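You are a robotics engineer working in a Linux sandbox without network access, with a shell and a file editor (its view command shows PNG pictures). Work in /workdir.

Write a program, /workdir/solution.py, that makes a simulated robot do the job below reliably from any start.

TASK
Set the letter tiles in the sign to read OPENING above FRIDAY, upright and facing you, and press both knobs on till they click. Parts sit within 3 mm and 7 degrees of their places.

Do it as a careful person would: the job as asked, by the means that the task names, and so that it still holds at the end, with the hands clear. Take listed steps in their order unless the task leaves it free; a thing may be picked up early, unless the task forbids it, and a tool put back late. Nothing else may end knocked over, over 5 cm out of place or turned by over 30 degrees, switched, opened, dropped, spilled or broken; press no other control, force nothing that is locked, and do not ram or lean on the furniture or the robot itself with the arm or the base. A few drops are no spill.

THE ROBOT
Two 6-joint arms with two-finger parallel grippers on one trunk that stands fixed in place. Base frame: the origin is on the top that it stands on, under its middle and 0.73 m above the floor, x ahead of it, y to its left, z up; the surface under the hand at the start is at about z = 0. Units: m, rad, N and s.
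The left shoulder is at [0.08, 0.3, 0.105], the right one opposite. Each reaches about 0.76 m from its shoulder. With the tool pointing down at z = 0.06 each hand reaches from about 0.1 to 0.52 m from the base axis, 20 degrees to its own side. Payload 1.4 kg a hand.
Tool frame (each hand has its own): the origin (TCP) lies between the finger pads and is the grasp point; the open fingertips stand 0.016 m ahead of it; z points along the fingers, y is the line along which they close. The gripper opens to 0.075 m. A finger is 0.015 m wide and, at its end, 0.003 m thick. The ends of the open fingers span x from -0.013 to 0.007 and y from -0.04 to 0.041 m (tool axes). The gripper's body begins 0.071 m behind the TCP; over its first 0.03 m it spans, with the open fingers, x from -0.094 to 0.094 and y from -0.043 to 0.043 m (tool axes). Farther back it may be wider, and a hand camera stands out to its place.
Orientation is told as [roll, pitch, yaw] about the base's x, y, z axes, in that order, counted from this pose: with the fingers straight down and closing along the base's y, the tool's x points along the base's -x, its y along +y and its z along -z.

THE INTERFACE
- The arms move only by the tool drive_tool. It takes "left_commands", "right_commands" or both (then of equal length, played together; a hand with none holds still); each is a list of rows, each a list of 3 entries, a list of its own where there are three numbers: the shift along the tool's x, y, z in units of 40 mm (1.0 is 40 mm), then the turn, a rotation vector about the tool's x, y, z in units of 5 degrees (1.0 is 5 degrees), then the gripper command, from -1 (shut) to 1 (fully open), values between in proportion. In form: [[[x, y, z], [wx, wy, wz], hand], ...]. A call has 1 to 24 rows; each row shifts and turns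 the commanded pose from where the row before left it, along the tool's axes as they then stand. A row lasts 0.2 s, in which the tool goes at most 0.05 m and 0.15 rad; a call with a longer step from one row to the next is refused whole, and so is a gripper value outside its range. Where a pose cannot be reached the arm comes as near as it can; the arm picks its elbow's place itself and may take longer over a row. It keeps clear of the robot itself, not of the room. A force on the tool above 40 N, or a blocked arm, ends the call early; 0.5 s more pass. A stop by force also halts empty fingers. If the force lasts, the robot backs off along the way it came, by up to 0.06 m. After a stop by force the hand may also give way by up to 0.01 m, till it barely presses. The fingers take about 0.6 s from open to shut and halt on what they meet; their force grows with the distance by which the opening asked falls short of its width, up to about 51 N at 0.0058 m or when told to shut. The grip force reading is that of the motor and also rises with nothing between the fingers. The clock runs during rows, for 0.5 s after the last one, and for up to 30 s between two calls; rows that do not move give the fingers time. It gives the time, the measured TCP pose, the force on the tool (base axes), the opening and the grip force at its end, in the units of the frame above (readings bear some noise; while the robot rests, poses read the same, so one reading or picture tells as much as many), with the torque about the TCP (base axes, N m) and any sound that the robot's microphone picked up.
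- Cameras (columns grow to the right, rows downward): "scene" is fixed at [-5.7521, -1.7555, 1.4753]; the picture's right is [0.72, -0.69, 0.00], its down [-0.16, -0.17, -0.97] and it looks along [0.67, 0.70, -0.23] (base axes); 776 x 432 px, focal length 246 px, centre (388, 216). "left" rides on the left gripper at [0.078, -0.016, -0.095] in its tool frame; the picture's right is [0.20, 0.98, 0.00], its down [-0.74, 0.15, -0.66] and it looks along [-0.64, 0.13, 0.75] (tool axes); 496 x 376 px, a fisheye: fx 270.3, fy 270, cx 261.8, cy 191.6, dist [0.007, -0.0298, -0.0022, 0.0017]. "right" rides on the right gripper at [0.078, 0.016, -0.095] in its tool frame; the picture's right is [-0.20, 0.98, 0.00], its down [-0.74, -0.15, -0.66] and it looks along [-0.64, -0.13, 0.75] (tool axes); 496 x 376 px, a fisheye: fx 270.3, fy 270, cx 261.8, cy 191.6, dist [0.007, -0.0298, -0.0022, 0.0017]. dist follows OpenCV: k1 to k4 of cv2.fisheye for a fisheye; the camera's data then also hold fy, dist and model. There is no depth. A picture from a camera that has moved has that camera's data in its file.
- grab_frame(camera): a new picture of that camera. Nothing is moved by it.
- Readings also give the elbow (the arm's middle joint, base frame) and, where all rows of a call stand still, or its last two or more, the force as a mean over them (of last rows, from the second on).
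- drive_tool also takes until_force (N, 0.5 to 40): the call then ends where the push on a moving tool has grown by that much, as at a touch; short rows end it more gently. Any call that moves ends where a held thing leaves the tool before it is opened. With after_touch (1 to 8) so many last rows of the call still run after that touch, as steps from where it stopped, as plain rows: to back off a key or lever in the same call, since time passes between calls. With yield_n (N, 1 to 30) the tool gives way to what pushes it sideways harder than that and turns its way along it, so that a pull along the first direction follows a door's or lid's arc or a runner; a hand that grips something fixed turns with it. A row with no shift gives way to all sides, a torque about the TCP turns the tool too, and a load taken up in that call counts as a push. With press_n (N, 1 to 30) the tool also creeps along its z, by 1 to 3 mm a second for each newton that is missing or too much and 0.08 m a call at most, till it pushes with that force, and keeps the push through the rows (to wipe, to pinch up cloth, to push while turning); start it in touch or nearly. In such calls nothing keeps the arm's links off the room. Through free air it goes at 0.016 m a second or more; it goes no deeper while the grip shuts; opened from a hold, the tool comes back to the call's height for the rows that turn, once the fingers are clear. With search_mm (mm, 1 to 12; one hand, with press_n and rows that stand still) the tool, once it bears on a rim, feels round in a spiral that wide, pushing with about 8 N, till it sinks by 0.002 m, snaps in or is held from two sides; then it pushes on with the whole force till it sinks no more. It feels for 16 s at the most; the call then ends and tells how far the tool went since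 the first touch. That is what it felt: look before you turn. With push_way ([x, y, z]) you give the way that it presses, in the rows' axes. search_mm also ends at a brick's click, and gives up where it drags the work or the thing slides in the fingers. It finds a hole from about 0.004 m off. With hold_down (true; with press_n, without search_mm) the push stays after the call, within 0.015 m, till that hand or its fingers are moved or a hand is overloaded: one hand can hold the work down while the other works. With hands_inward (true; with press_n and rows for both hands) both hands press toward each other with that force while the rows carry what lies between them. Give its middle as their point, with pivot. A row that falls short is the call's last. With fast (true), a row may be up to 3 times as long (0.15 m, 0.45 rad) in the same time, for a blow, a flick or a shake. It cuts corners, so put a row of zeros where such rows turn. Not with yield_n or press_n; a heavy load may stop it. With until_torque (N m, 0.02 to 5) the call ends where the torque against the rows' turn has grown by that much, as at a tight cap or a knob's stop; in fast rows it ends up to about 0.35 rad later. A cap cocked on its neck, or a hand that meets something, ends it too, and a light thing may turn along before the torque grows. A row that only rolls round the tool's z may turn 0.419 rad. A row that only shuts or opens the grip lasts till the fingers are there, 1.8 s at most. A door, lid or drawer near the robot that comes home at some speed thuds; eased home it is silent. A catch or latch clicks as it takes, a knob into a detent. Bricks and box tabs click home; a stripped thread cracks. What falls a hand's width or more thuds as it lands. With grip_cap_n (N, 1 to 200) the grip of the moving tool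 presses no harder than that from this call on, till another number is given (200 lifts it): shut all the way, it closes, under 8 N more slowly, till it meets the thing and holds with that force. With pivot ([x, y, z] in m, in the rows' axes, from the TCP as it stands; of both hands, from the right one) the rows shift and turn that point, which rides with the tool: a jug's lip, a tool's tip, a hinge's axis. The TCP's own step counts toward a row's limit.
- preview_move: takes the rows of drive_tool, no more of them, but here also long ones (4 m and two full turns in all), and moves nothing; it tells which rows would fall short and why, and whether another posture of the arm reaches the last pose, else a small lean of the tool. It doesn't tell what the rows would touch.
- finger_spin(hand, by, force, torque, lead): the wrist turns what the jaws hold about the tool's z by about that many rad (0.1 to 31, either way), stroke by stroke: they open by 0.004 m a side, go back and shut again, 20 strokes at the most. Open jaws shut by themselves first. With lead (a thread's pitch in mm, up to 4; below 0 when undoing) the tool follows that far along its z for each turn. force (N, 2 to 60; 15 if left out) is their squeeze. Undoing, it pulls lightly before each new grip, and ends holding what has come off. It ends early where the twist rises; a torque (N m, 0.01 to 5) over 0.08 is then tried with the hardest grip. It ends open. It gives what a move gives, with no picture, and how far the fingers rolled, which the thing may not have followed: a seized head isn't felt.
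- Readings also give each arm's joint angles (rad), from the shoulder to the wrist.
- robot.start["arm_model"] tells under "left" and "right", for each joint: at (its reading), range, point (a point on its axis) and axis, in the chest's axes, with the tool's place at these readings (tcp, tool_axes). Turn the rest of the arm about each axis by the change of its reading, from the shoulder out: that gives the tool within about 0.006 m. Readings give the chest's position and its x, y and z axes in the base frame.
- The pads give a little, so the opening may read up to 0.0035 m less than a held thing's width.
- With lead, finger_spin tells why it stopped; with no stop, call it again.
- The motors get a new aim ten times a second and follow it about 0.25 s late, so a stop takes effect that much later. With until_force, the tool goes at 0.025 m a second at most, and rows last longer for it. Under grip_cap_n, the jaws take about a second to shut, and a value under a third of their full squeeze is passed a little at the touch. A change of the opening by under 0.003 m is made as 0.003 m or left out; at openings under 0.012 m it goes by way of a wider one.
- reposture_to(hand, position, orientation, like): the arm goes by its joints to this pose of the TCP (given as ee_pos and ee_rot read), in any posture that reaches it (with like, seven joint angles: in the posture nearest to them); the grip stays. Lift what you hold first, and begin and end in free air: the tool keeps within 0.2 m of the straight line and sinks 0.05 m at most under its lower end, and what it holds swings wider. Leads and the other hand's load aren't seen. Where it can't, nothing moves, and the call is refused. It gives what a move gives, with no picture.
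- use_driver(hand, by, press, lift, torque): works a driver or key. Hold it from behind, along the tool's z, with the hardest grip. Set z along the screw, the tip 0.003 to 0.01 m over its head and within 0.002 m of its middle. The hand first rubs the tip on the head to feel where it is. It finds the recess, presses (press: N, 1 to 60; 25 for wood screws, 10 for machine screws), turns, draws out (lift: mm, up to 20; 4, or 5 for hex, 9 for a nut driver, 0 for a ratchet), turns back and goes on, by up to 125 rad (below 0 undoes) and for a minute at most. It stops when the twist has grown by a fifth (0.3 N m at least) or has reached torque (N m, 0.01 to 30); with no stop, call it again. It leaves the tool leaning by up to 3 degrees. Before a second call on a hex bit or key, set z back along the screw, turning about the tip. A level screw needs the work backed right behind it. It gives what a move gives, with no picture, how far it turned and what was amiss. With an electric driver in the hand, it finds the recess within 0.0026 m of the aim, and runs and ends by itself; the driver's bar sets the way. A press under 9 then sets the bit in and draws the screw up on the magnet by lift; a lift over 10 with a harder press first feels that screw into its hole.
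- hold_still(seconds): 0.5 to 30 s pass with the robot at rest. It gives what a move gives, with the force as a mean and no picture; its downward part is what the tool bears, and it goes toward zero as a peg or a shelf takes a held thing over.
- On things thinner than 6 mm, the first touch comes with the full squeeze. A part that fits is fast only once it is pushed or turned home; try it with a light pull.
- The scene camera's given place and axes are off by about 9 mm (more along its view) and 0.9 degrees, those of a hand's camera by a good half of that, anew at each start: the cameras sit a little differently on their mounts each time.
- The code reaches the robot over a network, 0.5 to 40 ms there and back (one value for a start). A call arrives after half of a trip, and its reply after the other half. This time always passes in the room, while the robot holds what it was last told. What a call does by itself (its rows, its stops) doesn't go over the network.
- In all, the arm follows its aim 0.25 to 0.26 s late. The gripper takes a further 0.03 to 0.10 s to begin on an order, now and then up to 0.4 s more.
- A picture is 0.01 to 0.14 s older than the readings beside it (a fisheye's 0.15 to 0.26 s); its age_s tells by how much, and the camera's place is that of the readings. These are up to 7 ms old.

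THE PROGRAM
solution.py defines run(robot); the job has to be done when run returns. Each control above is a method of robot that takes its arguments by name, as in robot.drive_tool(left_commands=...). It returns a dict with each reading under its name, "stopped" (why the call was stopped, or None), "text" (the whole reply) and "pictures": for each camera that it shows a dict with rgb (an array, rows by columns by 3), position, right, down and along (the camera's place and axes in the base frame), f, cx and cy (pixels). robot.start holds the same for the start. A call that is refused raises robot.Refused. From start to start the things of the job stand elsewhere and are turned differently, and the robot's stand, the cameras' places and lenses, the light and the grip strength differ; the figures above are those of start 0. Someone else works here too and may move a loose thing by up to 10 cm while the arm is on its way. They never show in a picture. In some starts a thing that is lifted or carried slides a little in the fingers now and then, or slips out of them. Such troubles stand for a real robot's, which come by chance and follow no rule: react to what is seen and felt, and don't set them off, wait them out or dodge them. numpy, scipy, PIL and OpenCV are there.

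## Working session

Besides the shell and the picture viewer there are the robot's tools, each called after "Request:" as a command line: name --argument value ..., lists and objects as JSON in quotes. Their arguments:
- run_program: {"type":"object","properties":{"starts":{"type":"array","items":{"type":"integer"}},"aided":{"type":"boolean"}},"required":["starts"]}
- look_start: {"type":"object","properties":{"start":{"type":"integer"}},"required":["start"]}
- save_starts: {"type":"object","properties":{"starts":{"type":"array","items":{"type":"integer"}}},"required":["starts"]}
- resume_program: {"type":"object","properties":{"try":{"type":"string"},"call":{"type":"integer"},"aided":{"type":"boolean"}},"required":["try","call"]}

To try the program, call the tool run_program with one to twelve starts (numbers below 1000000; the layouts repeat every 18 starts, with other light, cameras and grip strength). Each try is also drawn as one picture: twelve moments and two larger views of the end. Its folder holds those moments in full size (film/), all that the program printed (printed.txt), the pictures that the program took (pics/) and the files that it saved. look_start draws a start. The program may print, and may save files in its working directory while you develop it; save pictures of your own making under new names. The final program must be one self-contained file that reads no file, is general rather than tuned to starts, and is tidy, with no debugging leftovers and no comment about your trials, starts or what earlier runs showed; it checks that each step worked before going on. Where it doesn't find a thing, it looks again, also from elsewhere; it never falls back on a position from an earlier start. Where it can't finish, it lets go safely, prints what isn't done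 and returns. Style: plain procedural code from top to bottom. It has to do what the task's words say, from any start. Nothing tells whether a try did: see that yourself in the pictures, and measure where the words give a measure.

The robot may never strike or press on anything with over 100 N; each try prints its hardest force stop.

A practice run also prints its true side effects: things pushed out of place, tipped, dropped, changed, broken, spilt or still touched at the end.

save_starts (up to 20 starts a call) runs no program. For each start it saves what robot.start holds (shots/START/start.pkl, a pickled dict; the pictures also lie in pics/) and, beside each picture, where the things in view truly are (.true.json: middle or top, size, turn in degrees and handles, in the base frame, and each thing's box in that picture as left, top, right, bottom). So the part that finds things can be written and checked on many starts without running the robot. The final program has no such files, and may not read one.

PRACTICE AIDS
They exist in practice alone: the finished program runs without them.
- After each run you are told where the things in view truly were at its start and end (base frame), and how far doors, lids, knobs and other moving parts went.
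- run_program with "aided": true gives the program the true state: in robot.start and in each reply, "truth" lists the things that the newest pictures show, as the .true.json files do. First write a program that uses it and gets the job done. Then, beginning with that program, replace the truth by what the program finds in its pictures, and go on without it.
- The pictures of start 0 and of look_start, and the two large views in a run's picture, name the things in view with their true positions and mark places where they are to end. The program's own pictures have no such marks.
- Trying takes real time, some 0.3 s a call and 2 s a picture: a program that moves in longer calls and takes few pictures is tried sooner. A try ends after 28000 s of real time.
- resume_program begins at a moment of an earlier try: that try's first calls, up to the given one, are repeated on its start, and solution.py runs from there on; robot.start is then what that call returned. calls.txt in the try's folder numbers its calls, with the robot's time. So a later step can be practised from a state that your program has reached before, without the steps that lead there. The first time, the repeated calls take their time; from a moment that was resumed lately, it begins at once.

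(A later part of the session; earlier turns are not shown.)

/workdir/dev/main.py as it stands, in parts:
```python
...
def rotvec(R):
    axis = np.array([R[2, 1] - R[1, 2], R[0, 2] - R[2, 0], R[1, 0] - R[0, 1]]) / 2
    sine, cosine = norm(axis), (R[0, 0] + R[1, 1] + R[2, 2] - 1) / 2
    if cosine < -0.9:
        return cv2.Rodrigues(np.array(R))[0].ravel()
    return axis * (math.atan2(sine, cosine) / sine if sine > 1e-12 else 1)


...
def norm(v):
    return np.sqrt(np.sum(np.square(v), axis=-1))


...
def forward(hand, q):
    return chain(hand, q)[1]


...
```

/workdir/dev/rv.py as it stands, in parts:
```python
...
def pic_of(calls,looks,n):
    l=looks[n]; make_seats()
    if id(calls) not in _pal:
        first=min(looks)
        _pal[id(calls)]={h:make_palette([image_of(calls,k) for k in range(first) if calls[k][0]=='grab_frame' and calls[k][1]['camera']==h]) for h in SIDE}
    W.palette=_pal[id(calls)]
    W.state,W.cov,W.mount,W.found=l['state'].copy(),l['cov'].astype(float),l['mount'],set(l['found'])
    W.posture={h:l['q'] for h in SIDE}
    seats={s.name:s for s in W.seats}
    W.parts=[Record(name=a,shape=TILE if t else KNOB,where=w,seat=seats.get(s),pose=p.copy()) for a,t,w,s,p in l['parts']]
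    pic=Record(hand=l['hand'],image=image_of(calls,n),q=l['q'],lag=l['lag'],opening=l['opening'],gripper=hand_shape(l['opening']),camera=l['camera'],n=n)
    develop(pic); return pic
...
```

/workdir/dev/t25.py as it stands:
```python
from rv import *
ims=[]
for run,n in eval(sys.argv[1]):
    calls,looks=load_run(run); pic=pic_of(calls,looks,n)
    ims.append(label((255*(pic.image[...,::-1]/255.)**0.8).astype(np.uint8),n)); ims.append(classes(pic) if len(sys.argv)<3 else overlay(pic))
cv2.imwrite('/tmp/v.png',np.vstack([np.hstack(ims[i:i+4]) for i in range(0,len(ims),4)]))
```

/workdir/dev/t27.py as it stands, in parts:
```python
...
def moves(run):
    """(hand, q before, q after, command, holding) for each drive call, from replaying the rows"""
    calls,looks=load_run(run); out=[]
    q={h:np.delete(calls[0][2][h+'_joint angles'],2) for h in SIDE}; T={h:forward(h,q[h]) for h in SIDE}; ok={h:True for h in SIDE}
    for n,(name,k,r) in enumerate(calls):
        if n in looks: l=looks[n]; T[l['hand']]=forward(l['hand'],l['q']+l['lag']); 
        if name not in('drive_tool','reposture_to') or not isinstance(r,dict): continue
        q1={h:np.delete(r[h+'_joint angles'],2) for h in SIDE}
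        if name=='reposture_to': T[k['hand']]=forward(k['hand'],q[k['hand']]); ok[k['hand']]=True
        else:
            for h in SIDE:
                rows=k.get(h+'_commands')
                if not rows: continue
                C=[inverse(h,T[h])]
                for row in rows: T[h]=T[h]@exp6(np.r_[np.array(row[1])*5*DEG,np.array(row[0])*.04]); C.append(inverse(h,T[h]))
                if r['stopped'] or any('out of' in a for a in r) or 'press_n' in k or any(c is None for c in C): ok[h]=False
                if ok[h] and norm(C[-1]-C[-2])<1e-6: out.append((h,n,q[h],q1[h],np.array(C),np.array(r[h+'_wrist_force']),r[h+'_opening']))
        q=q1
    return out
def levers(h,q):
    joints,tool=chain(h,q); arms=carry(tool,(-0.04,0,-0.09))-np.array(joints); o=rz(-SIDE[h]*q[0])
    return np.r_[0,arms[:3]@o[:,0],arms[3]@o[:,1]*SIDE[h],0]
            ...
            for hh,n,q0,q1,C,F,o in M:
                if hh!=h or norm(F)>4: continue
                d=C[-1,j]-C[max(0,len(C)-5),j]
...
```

View /tmp/v.png

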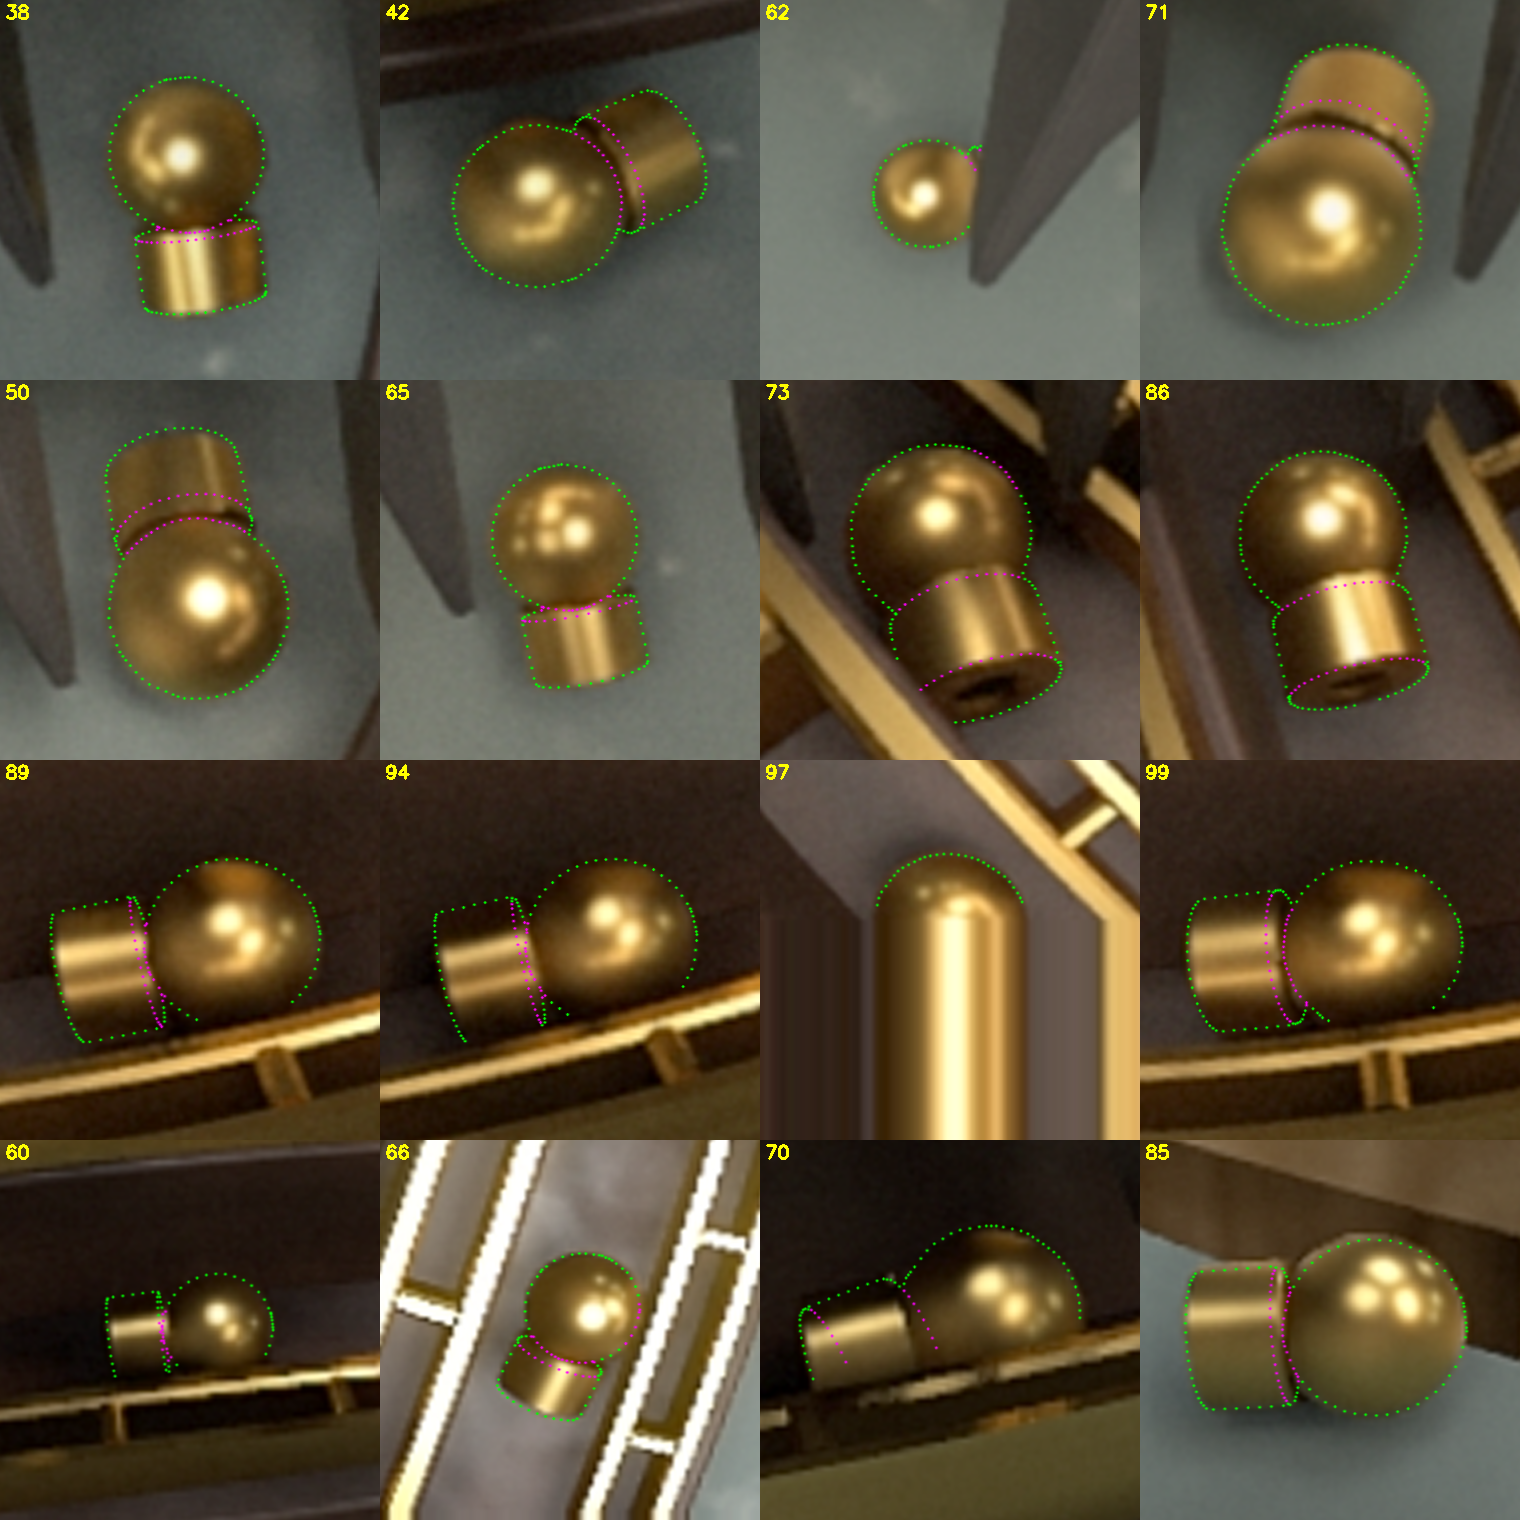

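```bash
cd /workdir/dev; sed -i 's/seats={s.name:s for s in W.seats}/seats={s.name:s for s in W.seats+W.posts}/' rv.py; python3 - <<'E'
s=open('t27.py').read()
s=s.replace("np.array(r[h+'_wrist_force']),","np.r_[r[h+'_wrist_torque'],r.get(h+'_mean force',r[h+'_wrist_force'])],").replace("norm(F)>4","norm(F[3:])>4")
open('t27.py','w').write(s)
E
cat > t28.py <<'E'
from t27 import *
def jac(h,q):
    T=forward(h,q); J=[]
    for e in np.eye(6):
        U=forward(h,q+1e-5*e); J.append(np.r_[rotvec(U[:3,:3]@T[:3,:3].T),U[:3,3]-T[:3,3]]/1e-5)
    return np.array(J)
for run in sorted(glob.glob('/workdir/runs/01[46]*')):
    run=run.split('/')[-1]; M=moves(run)
    for h in SIDE:
        m=[v for v in M if v[0]==h]
        if len(m)<40: continue
        tau=np.array([jac(h,v[3])@v[5] for v in m]); lag=np.array([v[4][-1]-v[3] for v in m])/DEG; lev=np.array([levers(h,v[3]) for v in m])*10; s=''
        for j in range(6):
            A=np.c_[tau[:,j],lev[:,j]]; x=np.linalg.lstsq(A,lag[:,j],rcond=None)[0]
            s+=f' |J{j+1} {x[0]:5.2f} {x[1]:5.2f} {np.std(A@x-lag[:,j]):.2f}'
        print(run[-2:],h[0],len(m),s)
E
python3 t28.py; python3 t25.py "[('016_start54',40),('016_start54',74),('016_start54',89),('016_start54',93),('016_start63',103),('016_start55',90)]" o
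```

```text
36 r 192  |J1 -0.96  0.00 0.34 |J2 -0.60 -0.09 1.08 |J3 -0.75  0.02 0.46 |J4  0.55 -0.80 0.90 |J5 -0.11  2.50 0.63 |J6 -2.86  0.00 0.59
37 l 161  |J1 -0.79  0.00 0.35 |J2 -0.57 -0.05 1.16 |J3 -0.74  0.17 0.45 |J4  0.31 -3.00 0.81 |J5 -0.53  3.92 0.66 |J6 -2.35  0.00 0.54
37 r 150  |J1 -0.95  0.00 0.34 |J2 -0.88 -0.19 1.16 |J3 -0.77  0.04 0.43 |J4  0.32 -1.65 0.67 |J5  0.40  2.32 0.58 |J6 -2.74  0.00 0.63
38 l 208  |J1 -0.43  0.00 0.28 |J2 -0.76 -0.16 1.35 |J3 -0.75 -0.03 0.50 |J4  0.21 -1.10 0.91 |J5 -0.96  2.20 0.58 |J6 -2.08  0.00 0.65
38 r 196  |J1 -0.73  0.00 0.26 |J2 -0.82 -0.13 0.89 |J3 -0.81  0.07 0.40 |J4  0.55  0.71 0.58 |J5  0.39  0.43 0.61 |J6 -2.79  0.00 0.53
39 l 172  |J1 -0.53  0.00 0.31 |J2 -0.50 -0.05 1.32 |J3 -0.76 -0.05 0.57 |J4  0.48 -1.25 0.75 |J5 -0.51  2.65 0.52 |J6 -1.80  0.00 0.54
39 r 139  |J1 -1.22  0.00 0.34 |J2 -0.70 -0.11 1.06 |J3 -0.77  0.15 0.45 |J4  0.45 -3.01 0.76 |J5  0.04 -0.84 0.73 |J6 -4.30  0.00 0.60
41 l 330  |J1 -0.26  0.00 0.27 |J2 -0.82 -0.19 1.32 |J3 -0.60  0.11 0.40 |J4  0.26 -2.06 0.64 |J5 -0.58  0.58 0.59 |J6 -1.09  0.00 0.66
41 r 231  |J1 -0.78  0.00 0.23 |J2 -0.78 -0.02 0.90 |J3 -0.67  0.08 0.56 |J4 -0.70 -0.75 1.13 |J5 -2.98  3.15 0.65 |J6 -5.40  0.00 0.60
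42 l 144  |J1 -1.06  0.00 0.32 |J2 -0.27  0.08 0.90 |J3 -0.88  0.03 0.46 |J4  0.52 -2.65 0.74 |J5  0.57  1.24 0.47 |J6 -1.99  0.00 0.51
42 r 62  |J1 -0.78  0.00 0.25 |J2 -0.41 -0.02 1.36 |J3 -0.76 -0.15 0.54 |J4  0.37 -0.26 0.64 |J5  0.32  2.66 0.59 |J6 -3.54  0.00 0.48
44 r 220  |J1 -1.02  0.00 0.30 |J2 -0.69 -0.03 0.90 |J3 -0.80 -0.01 0.46 |J4  0.52 -1.62 0.73 |J5  1.72  1.80 0.59 |J6 -3.40  0.00 0.56
45 l 74  |J1 -0.88  0.00 0.32 |J2 -0.22  0.08 1.20 |J3 -0.76 -0.11 0.60 |J4  0.24 -0.47 0.88 |J5  0.57  3.24 0.49 |J6 -2.40  0.00 0.49
45 r 108  |J1 -0.98  0.00 0.29 |J2 -0.18  0.02 1.01 |J3 -0.99  0.02 0.77 |J4  0.44 -0.84 0.83 |J5  0.69  3.95 0.46 |J6 -3.06  0.00 0.56
46 l 139  |J1 -0.84  0.00 0.31 |J2 -0.47 -0.08 0.97 |J3 -0.83  0.04 0.44 |J4  0.58 -0.81 0.60 |J5  0.80  1.24 0.68 |J6 -4.65  0.00 0.62
46 r 287  |J1 -1.07  0.00 0.32 |J2 -1.01 -0.22 0.97 |J3 -0.77  0.09 0.45 |J4  0.28 -1.07 0.76 |J5  0.13 -0.04 0.68 |J6 -4.12  0.00 0.58
48 r 295  |J1 -1.15  0.00 0.36 |J2 -0.86 -0.11 0.67 |J3 -0.73 -0.06 0.40 |J4 -1.26 -5.11 1.09 |J5 -2.31  1.55 0.86 |J6 -6.06  0.00 0.67
51 l 172  |J1 -0.73  0.00 0.28 |J2 -0.58 -0.00 0.84 |J3 -0.84  0.12 0.54 |J4 -0.05 -1.24 0.92 |J5  0.07  0.22 0.64 |J6 -3.60  0.00 0.56
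51 r 142  |J1 -0.34  0.00 0.25 |J2 -0.07 -0.14 1.29 |J3 -0.64  0.08 0.62 |J4  0.28 -1.19 0.74 |J5 -1.05  1.77 0.65 |J6 -2.42  0.00 0.67
52 l 123  |J1  0.15  0.00 0.21 |J2 -1.38 -0.28 1.15 |J3 -0.74  0.06 0.37 |J4  0.24 -1.26 0.43 |J5 -1.15  1.25 0.72 |J6 -2.38  0.00 0.63
52 r 59  |J1 -0.60  0.00 0.32 |J2  0.77 -0.11 1.14 |J3 -0.64  0.08 0.56 |J4  0.54 -0.87 0.82 |J5 -0.23  2.12 0.52 |J6 -2.31  0.00 0.55
54 r 53  |J1 -0.23  0.00 0.52 |J2 -0.55  0.30 3.21 |J3 -0.95 -0.10 2.03 |J4 -0.68  0.95 1.82 |J5 -0.68  2.22 0.56 |J6 -1.34  0.00 0.54
63 r 75  |J1 -0.72  0.00 0.37 |J2 -0.56 -0.02 0.94 |J3 -0.86  0.12 0.69 |J4 -1.57 -0.54 1.57 |J5 -1.33  1.02 0.68 |J6 -3.55  0.00 0.59
67 r 78  |J1 -0.47  0.00 0.31 |J2 -0.67 -0.00 0.87 |J3 -0.83 -0.01 0.48 |J4 -0.50 -1.80 1.30 |J5 -1.08  1.74 0.53 |J6 -5.79  0.00 0.51
```

View /tmp/v.png

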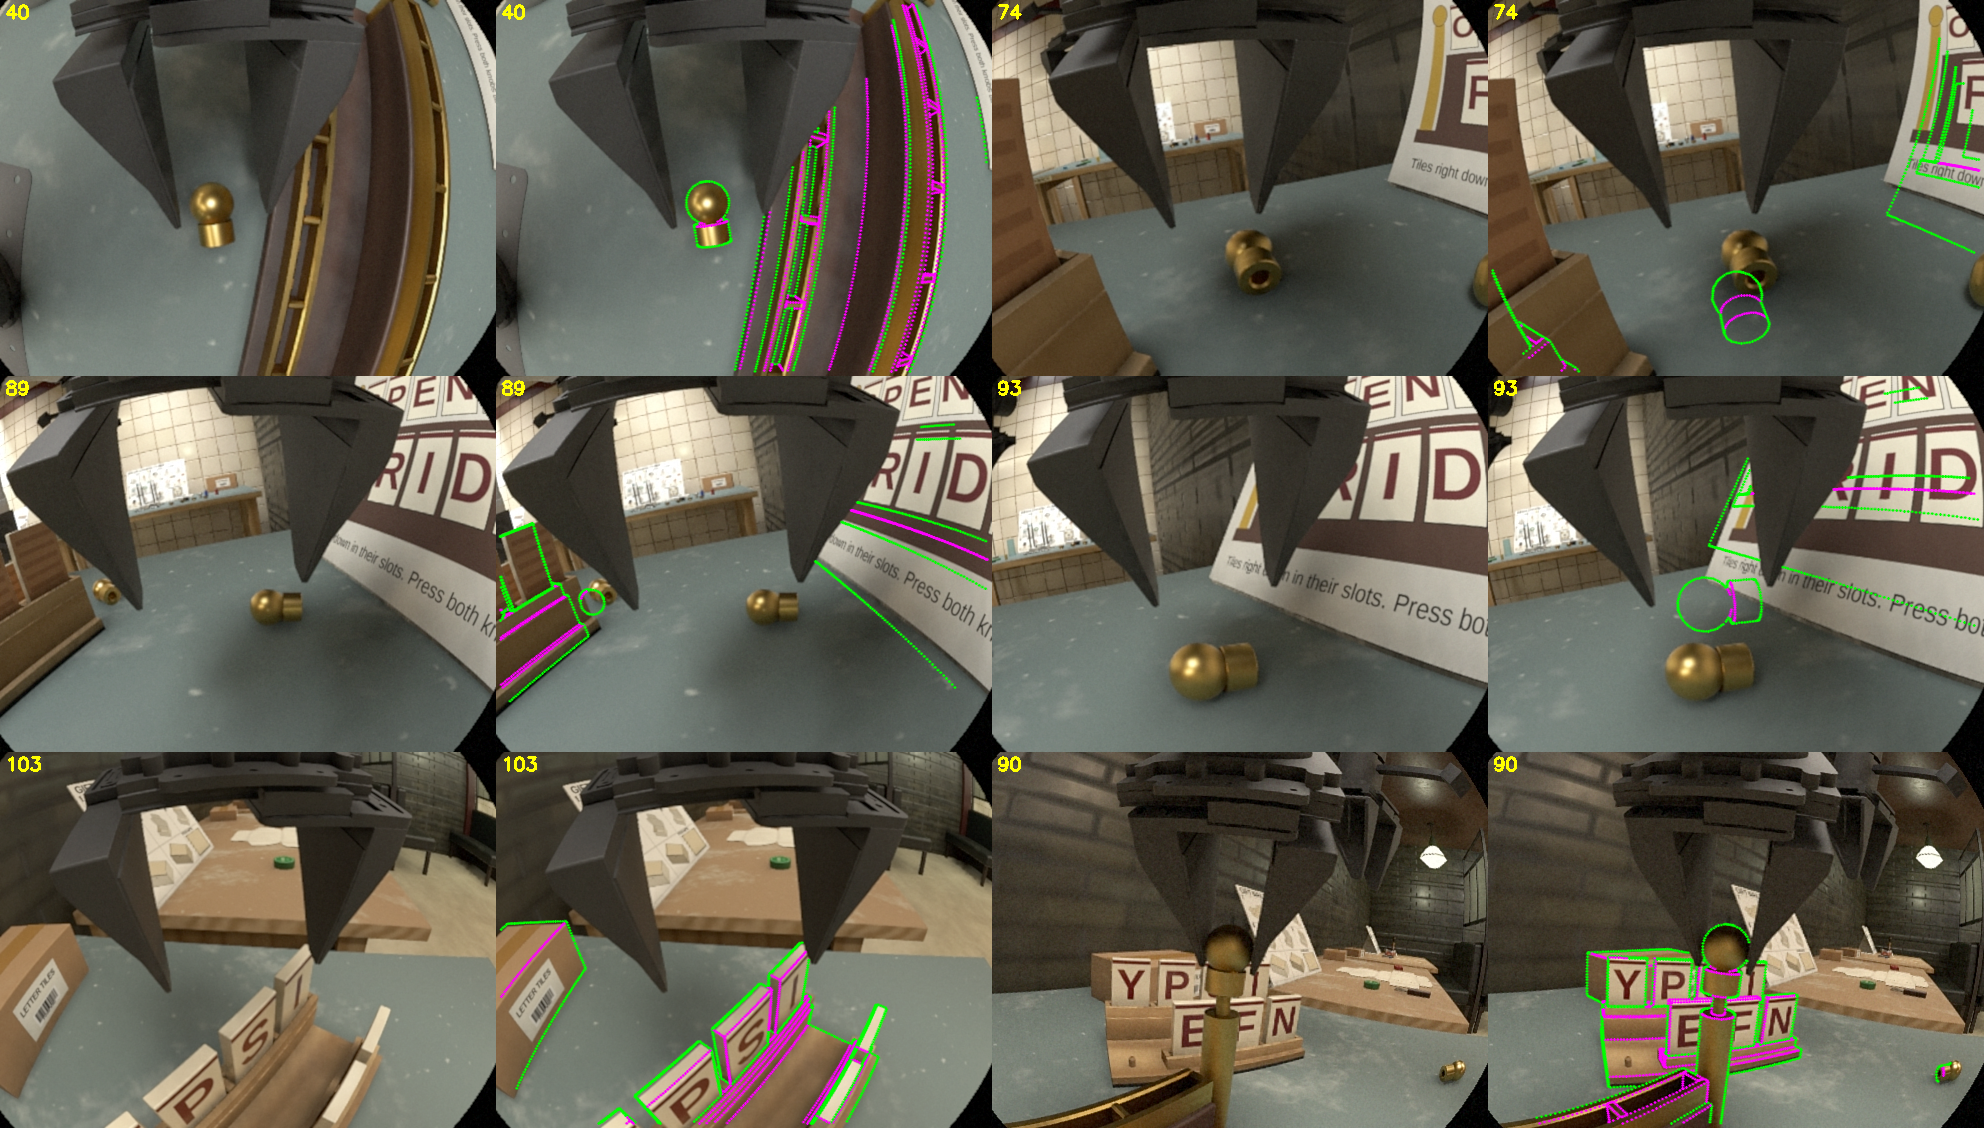

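```bash
cd /workdir; wc -l src/*.py dev/*.py; cat dev/build.py; cat src/p1_base.py src/p2_shapes.py
```

```text
   166 src/p1_base.py
   103 src/p2_shapes.py
   186 src/p3_vision.py
   136 src/p4_filter.py
   116 src/p5_find.py
   114 src/p6_room.py
   325 src/p7_move.py
   139 src/p7s_survey.py
   110 src/p7t_loose.py
   112 src/p8_plan.py
   159 src/p9_tiles.py
   204 src/p9k_knobs.py
    25 src/pz_run.py
    24 dev/ba0.py
    44 dev/ba1.py
    46 dev/ba2.py
     5 dev/build.py
     9 dev/check.py
     8 dev/data.py
   117 dev/eng.py
    25 dev/err1.py
    72 dev/exp1.py
    14 dev/feat0.py
    46 dev/harness.py
    53 dev/kin.py
    56 dev/lib0.py
  1895 dev/main.py
    27 dev/models.py
    14 dev/mont.py
    34 dev/off.py
    41 dev/rv.py
    13 dev/t1.py
     8 dev/t10.py
    18 dev/t11.py
    11 dev/t12.py
    11 dev/t13.py
    19 dev/t14.py
     7 dev/t15.py
    21 dev/t16.py
    12 dev/t17.py
    12 dev/t18.py
    12 dev/t19.py
    12 dev/t2.py
    28 dev/t20.py
    32 dev/t21.py
    30 dev/t22.py
    13 dev/t23.py
    15 dev/t24.py
     6 dev/t25.py
    13 dev/t26.py
    38 dev/t27.py
    16 dev/t28.py
    21 dev/t3.py
     7 dev/t4.py
    23 dev/t5.py
    31 dev/t6.py
    14 dev/t7.py
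    15 dev/t8.py
    16 dev/t9.py
    28 dev/vis0.py
  4927 total
import glob,sys,types
def build():
    src=''.join(open(f).read() for f in sorted(glob.glob('/workdir/src/p*.py'))).rstrip('\n')+'\n'
    open('/workdir/dev/main.py','w').write(src)
if __name__=='__main__': build()
"""Set the letter tiles in the sign to read OPENING above FRIDAY and press both knobs on.

The hand cameras find the sign, the holders, the tiles and the knobs by fitting their shapes to the
pictures. The same fits teach a filter how far each arm is from where it reads. Every pick and
every insertion is aimed by a fresh picture and checked by another.
"""
import itertools
import math
from types import SimpleNamespace as Record

import cv2
import numpy as np
from scipy.ndimage import correlate1d, gaussian_filter, maximum_filter
from scipy.optimize import linear_sum_assignment
from scipy.spatial import ConvexHull

MM, DEG = 0.001, math.pi / 180
WORDS = ("OPENING", "FRIDAY")
SIDE = {"left": 1.0, "right": -1.0}
OTHER = {"left": "right", "right": "left"}
UP = np.array([0.0, 0.0, 1.0])
W = Record()  # all that is known about the robot and the table; run() fills it


class Trouble(Exception):
    """A step did not work; the caller looks again and tries anew."""


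# ---------------------------------------------------------------- rigid motions

def rx(a):
    c, s = math.cos(a), math.sin(a)
    return np.array([[1, 0, 0], [0, c, -s], [0, s, c]])


def ry(a):
    c, s = math.cos(a), math.sin(a)
    return np.array([[c, 0, s], [0, 1, 0], [-s, 0, c]])


def rz(a):
    c, s = math.cos(a), math.sin(a)
    return np.array([[c, -s, 0], [s, c, 0], [0, 0, 1]])


def rot(vector):
    return cv2.Rodrigues(np.array(vector, float))[0]


def rotvec(R):
    axis = np.array([R[2, 1] - R[1, 2], R[0, 2] - R[2, 0], R[1, 0] - R[0, 1]]) / 2
    sine, cosine = norm(axis), (R[0, 0] + R[1, 1] + R[2, 2] - 1) / 2
    if cosine < -0.9:
        return cv2.Rodrigues(np.array(R))[0].ravel()
    return axis * (math.atan2(sine, cosine) / sine if sine > 1e-12 else 1)


def frame(R=np.eye(3), p=(0, 0, 0)):
    T = np.eye(4)
    T[:3, :3], T[:3, 3] = R, p
    return T


def shift(x, y, z):
    return frame(p=(x, y, z))


def inv(T):
    return frame(T[:3, :3].T, -T[:3, :3].T @ T[:3, 3])


def carry(T, points):
    return np.asarray(points) @ T[:3, :3].T + T[:3, 3]


def exp6(v):
    return frame(rot(v[:3]), v[3:6])


def log6(T):
    return np.concatenate([rotvec(T[:3, :3]), T[:3, 3]])


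def norm(v):
    return np.sqrt(np.sum(np.square(v), axis=-1))


def unit(v):
    return v / (norm(v)[..., None] + 1e-12)


def wrap(angle):
    return (angle + math.pi) % (2 * math.pi) - math.pi


def spread(turn, move):
    """Covariance of a pose from its standard deviations in degrees and millimetres."""
    return np.diag(np.r_[np.ones(3) * turn * DEG, np.ones(3) * move * MM] ** 2)


# ---------------------------------------------------------------- the arm

DOWN = np.diag([-1.0, 1.0, -1.0])
UPPER, FORE, WRIST, HAND, ASIDE = 0.264, math.hypot(0.245, 0.06), 0.0741, 0.1661, 0.044
ELBOW_ZERO = math.pi / 2 + math.atan2(0.06, 0.245)
LOWEST = np.array([-2.583, -1.535, 0.035, -1.535, 0.035, -2.059])
HIGHEST = np.array([3.019, 2.059, 3.054, 1.535, 3.106, 2.059])


def foot(hand):
    return np.array([0.06, SIDE[hand] * 0.3, 0.0])


def chain(hand, q):
    """The places of shoulder, elbow and both wrist joints, and the tool's pose."""
    side = SIDE[hand]
    R = rz(-side * q[0])
    rise = ELBOW_ZERO - q[1] - q[2]
    shoulder = foot(hand) + R @ (0.02, 0, 0.105)
    elbow = shoulder + R @ (UPPER * math.sin(q[1]), 0, UPPER * math.cos(q[1]))
    bend = elbow + R @ (FORE * math.cos(rise), 0, FORE * math.sin(rise))
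    R = R @ ry(q[1] + q[2] + q[3] - math.pi)
    wrist = bend - WRIST * R[:, 2]
    R = R @ rx(side * (q[4] - math.pi / 2)) @ rz(side * q[5]) @ DOWN
    return (shoulder, elbow, bend, wrist), frame(R, wrist + HAND * R[:, 2] + ASIDE * R[:, 0])


def forward(hand, q):
    return chain(hand, q)[1]


def inverse(hand, T):
    """Joint angles for a tool pose; None where the arm is too short."""
    side = SIDE[hand]
    wrist = T[:3, 3] - HAND * T[:3, 2] - ASIDE * T[:3, 0] - foot(hand)
    swing = math.atan2(wrist[1], wrist[0])
    R = rz(-swing) @ T[:3, :3] @ DOWN
    pitch = math.atan2(R[0, 2], R[2, 2])
    lean = math.asin(min(1, max(-1, -R[1, 2])))
    out = math.hypot(wrist[0], wrist[1]) - 0.02 + WRIST * math.sin(pitch)
    up = wrist[2] - 0.105 + WRIST * math.cos(pitch)
    span, slope = math.hypot(out, up), math.atan2(up, out)
    if not 0.03 < span < UPPER + FORE - 1e-4:
        return None
    q2 = math.pi / 2 - slope - math.acos((UPPER ** 2 + span ** 2 - FORE ** 2) / (2 * UPPER * span))
    q3 = ELBOW_ZERO - q2 - slope + math.acos((FORE ** 2 + span ** 2 - UPPER ** 2) / (2 * FORE * span))
    return np.array([-side * swing, q2, q3, pitch + math.pi - q2 - q3, side * lean + math.pi / 2,
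                     side * math.atan2(R[1, 0], R[1, 1])])


def spare(q):
    """How far the joints are from their limits, and from folding the hand onto the shoulder."""
    if q is None:
        return -1.0
    return min((q - LOWEST).min(), (HIGHEST - q).min(), q[2] - 14 * DEG, q[1] + 55 * DEG)


def tool_pose(p, heading=0.0, pitch=0.0):
    return frame(rz(heading) @ ry(-pitch) @ DOWN, p)


def read_pose(reply, hand):
    roll, pitch, yaw = reply[hand + "_ee_rot"]
    return frame(rz(yaw) @ ry(pitch) @ rx(roll) @ DOWN, reply[hand + "_ee_pos"])


# ---------------------------------------------------------------- shapes (millimetres)

TABLE, DARK, BASE, BRASS, WOOD, CREAM, BROWN, INK = range(8)
TILE_THICK, TILE_WIDE, TILE_TALL = 9 * MM, 44 * MM, 66 * MM
BALL_RADIUS, COLLAR_END = 12.5 * MM, 24 * MM


def solid(corners, material):
    """A convex body with its edges and face planes."""
    points = np.array(corners, float) * MM
    hull = ConvexHull(points)
    edges, normals = [], []
    for i, (triangle, beside) in enumerate(zip(hull.simplices, hull.neighbors)):
        for k, j in enumerate(beside):
            if j > i and hull.equations[i, :3] @ hull.equations[j, :3] < 0.9995:
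                edges.append(np.delete(triangle, k))
                normals.append(hull.equations[[i, j], :3])
    middle = (points.min(0) + points.max(0)) / 2
    return Record(points=points, edges=np.array(edges), normals=np.array(normals), material=material,
                  planes=np.unique(hull.equations.round(7), axis=0), middle=middle,
                  radius=norm(points - middle).max())


def box(xs, ys, zs, material):
    return solid([(x, y, z) for x in xs for y in ys for z in zs], material)


def turned(x, y, rings, material, sides=16):
    angles = np.arange(sides) * 2 * math.pi / sides
    return solid([(x + r * math.cos(a), y + r * math.sin(a), z) for r, z in rings for a in angles], material)


def rail(slots, gap, length, outer, wall, end, material):
    """A row of slots: two side walls and the dividers between them."""
    x, _, z = slots[0]
    ys = sorted(slot[1] for slot in slots)
    first, last = ys[0] - length / 2 - end, ys[-1] + length / 2 + end
    walls = [box((x + k * gap / 2, x + k * outer / 2), (first, last), (z, z + wall), material) for k in (-1, 1)]
    spans = zip([first] + [y + length / 2 for y in ys], [y - length / 2 for y in ys] + [last])
    return walls + [box((x - gap / 2, x + gap / 2), span, (z, z + wall), material) for span in spans]


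# Slots from left to right, back row first. A thing's x points away from the robot.
SIGN_ROWS = [[(30.4, (3 - i) * 50.1, 54) for i in range(7)], [(-29.7, (2.5 - i) * 50.1, 12) for i in range(6)]]
SIGN_WALL, HOLDER_WALL = 15.6, 11.0
POSTS = [(30.2, 192.4, 104), (30.2, -192.4, 104)]
HOLDER_ROWS = {hand: [[(36, (1.5 - i) * 54, 40) for i in range(4)],
                      [(-34, (1 + side / 2 - i) * 54, 12) for i in range(3)]] for hand, side in SIDE.items()}


def sign_shape():
    parts = [box((-49.6, 49.6), (-205, 205), (0, 12), BASE), box((17.5, 43.3), (-178, 178), (12, 54), BASE)]
    for row in SIGN_ROWS:
        parts += rail(row, 11.35, 46.4, 18.9, SIGN_WALL, 3.8, BRASS)
    for x, y, z in POSTS:
        parts += [turned(x, y, [(9.5, 12), (9.5, z)], BRASS),
                  turned(x, y, [(3.8, z), (3.8, z + 10), (2.3, z + 12)], BRASS, 10)]
    return parts


def holder_shape(hand):
    parts = [box((-54.5, 54.5), (-110, 110), (0, 12), WOOD), box((22.7, 49.3), (-109.5, 109.5), (12, 40), WOOD)]
    for row in HOLDER_ROWS[hand]:
        parts += rail(row, 13, 47, 19.5, HOLDER_WALL, 3.4, WOOD)
    return parts


def drawing_shape():
    """A leaning sheet with a picture of the finished sign on it."""
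    def patch(ys, heights, proud, material):
        return solid([(-96 + z * 184 / 265 - d, y, z) for y in ys for z in heights for d in (0, proud)], material)
    return [solid([(x, y, z) for x, z in ((-96, 0), (96, 0), (88, 265)) for y in (-210, 210)], CREAM),
            patch((-194, 194), (41, 53), 0.3, BASE), patch((-171, 171), (53, 131), 0.3, BASE),
            patch((-142, 142), (61, 119), 0.6, CREAM), patch((-192, -175), (53, 200), 0.3, BRASS),
            patch((175, 192), (53, 200), 0.3, BRASS)]


def finger_shapes(opening):
    """Both fingers in the tool's frame, from sections of (z, x range, y range)."""
    sections = [(16, (-5.5, 5.9), (0, 2.6)), (-4.5, (-24.3, 4.1), (0.6, 6.9)), (-36.3, (-55.2, 5.3), (3.2, 18.3))]
    return [solid([(x, k * (opening / MM / 2 + y), z) for z, xs, ys in sections[j:j + 2] for x in xs for y in ys], DARK)
            for k in (-1, 1) for j in (0, 1)]


def hand_shape(opening):
    """All of the gripper that its own camera sees."""
    half = opening / MM / 2
    roots = [solid([(x, k * (half + y), z) for z, xs, ys in [(-36.3, (-55.2, 5.3), (3.2, 18.3)), (-57, (-70, 9), (1, 31)),
                                                             (-72, (-70, 9), (1, 31))] for x in xs for y in ys], DARK)
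             for k in (-1, 1)]
    return finger_shapes(opening) + roots + [box((-100, 0), (-60, 60), (-120, -64), DARK)]


# A tile's origin is the middle of its bottom, and its letter looks along -x.
# A knob's origin is the middle of its ball, and its collar lies along -z.
TILE = [box((-4.5, 4), (-22, 22), (0, 66), CREAM), box((4, 4.5), (-21.5, 21.5), (0.5, 65.5), BROWN)]
TILE_SHADE = [box((-4.5, 4.5), (-22, 22), (65.8, 66.1), DARK)]  # the top of a tile between the fingers
KNOB = [turned(0, 0, [(10.1, -24), (10.1, -12)], BRASS),
        turned(0, 0, [(12.65 * math.cos(a * DEG), 12.65 * math.sin(a * DEG)) for a in range(-80, 81, 20)], BRASS)]
FIXTURES = {"sign": sign_shape(), "left": holder_shape("left"), "right": holder_shape("right"),
            "drawing": drawing_shape(), "carton": [box((-70, 70), (-110, 110), (0, 80), WOOD)]}
```

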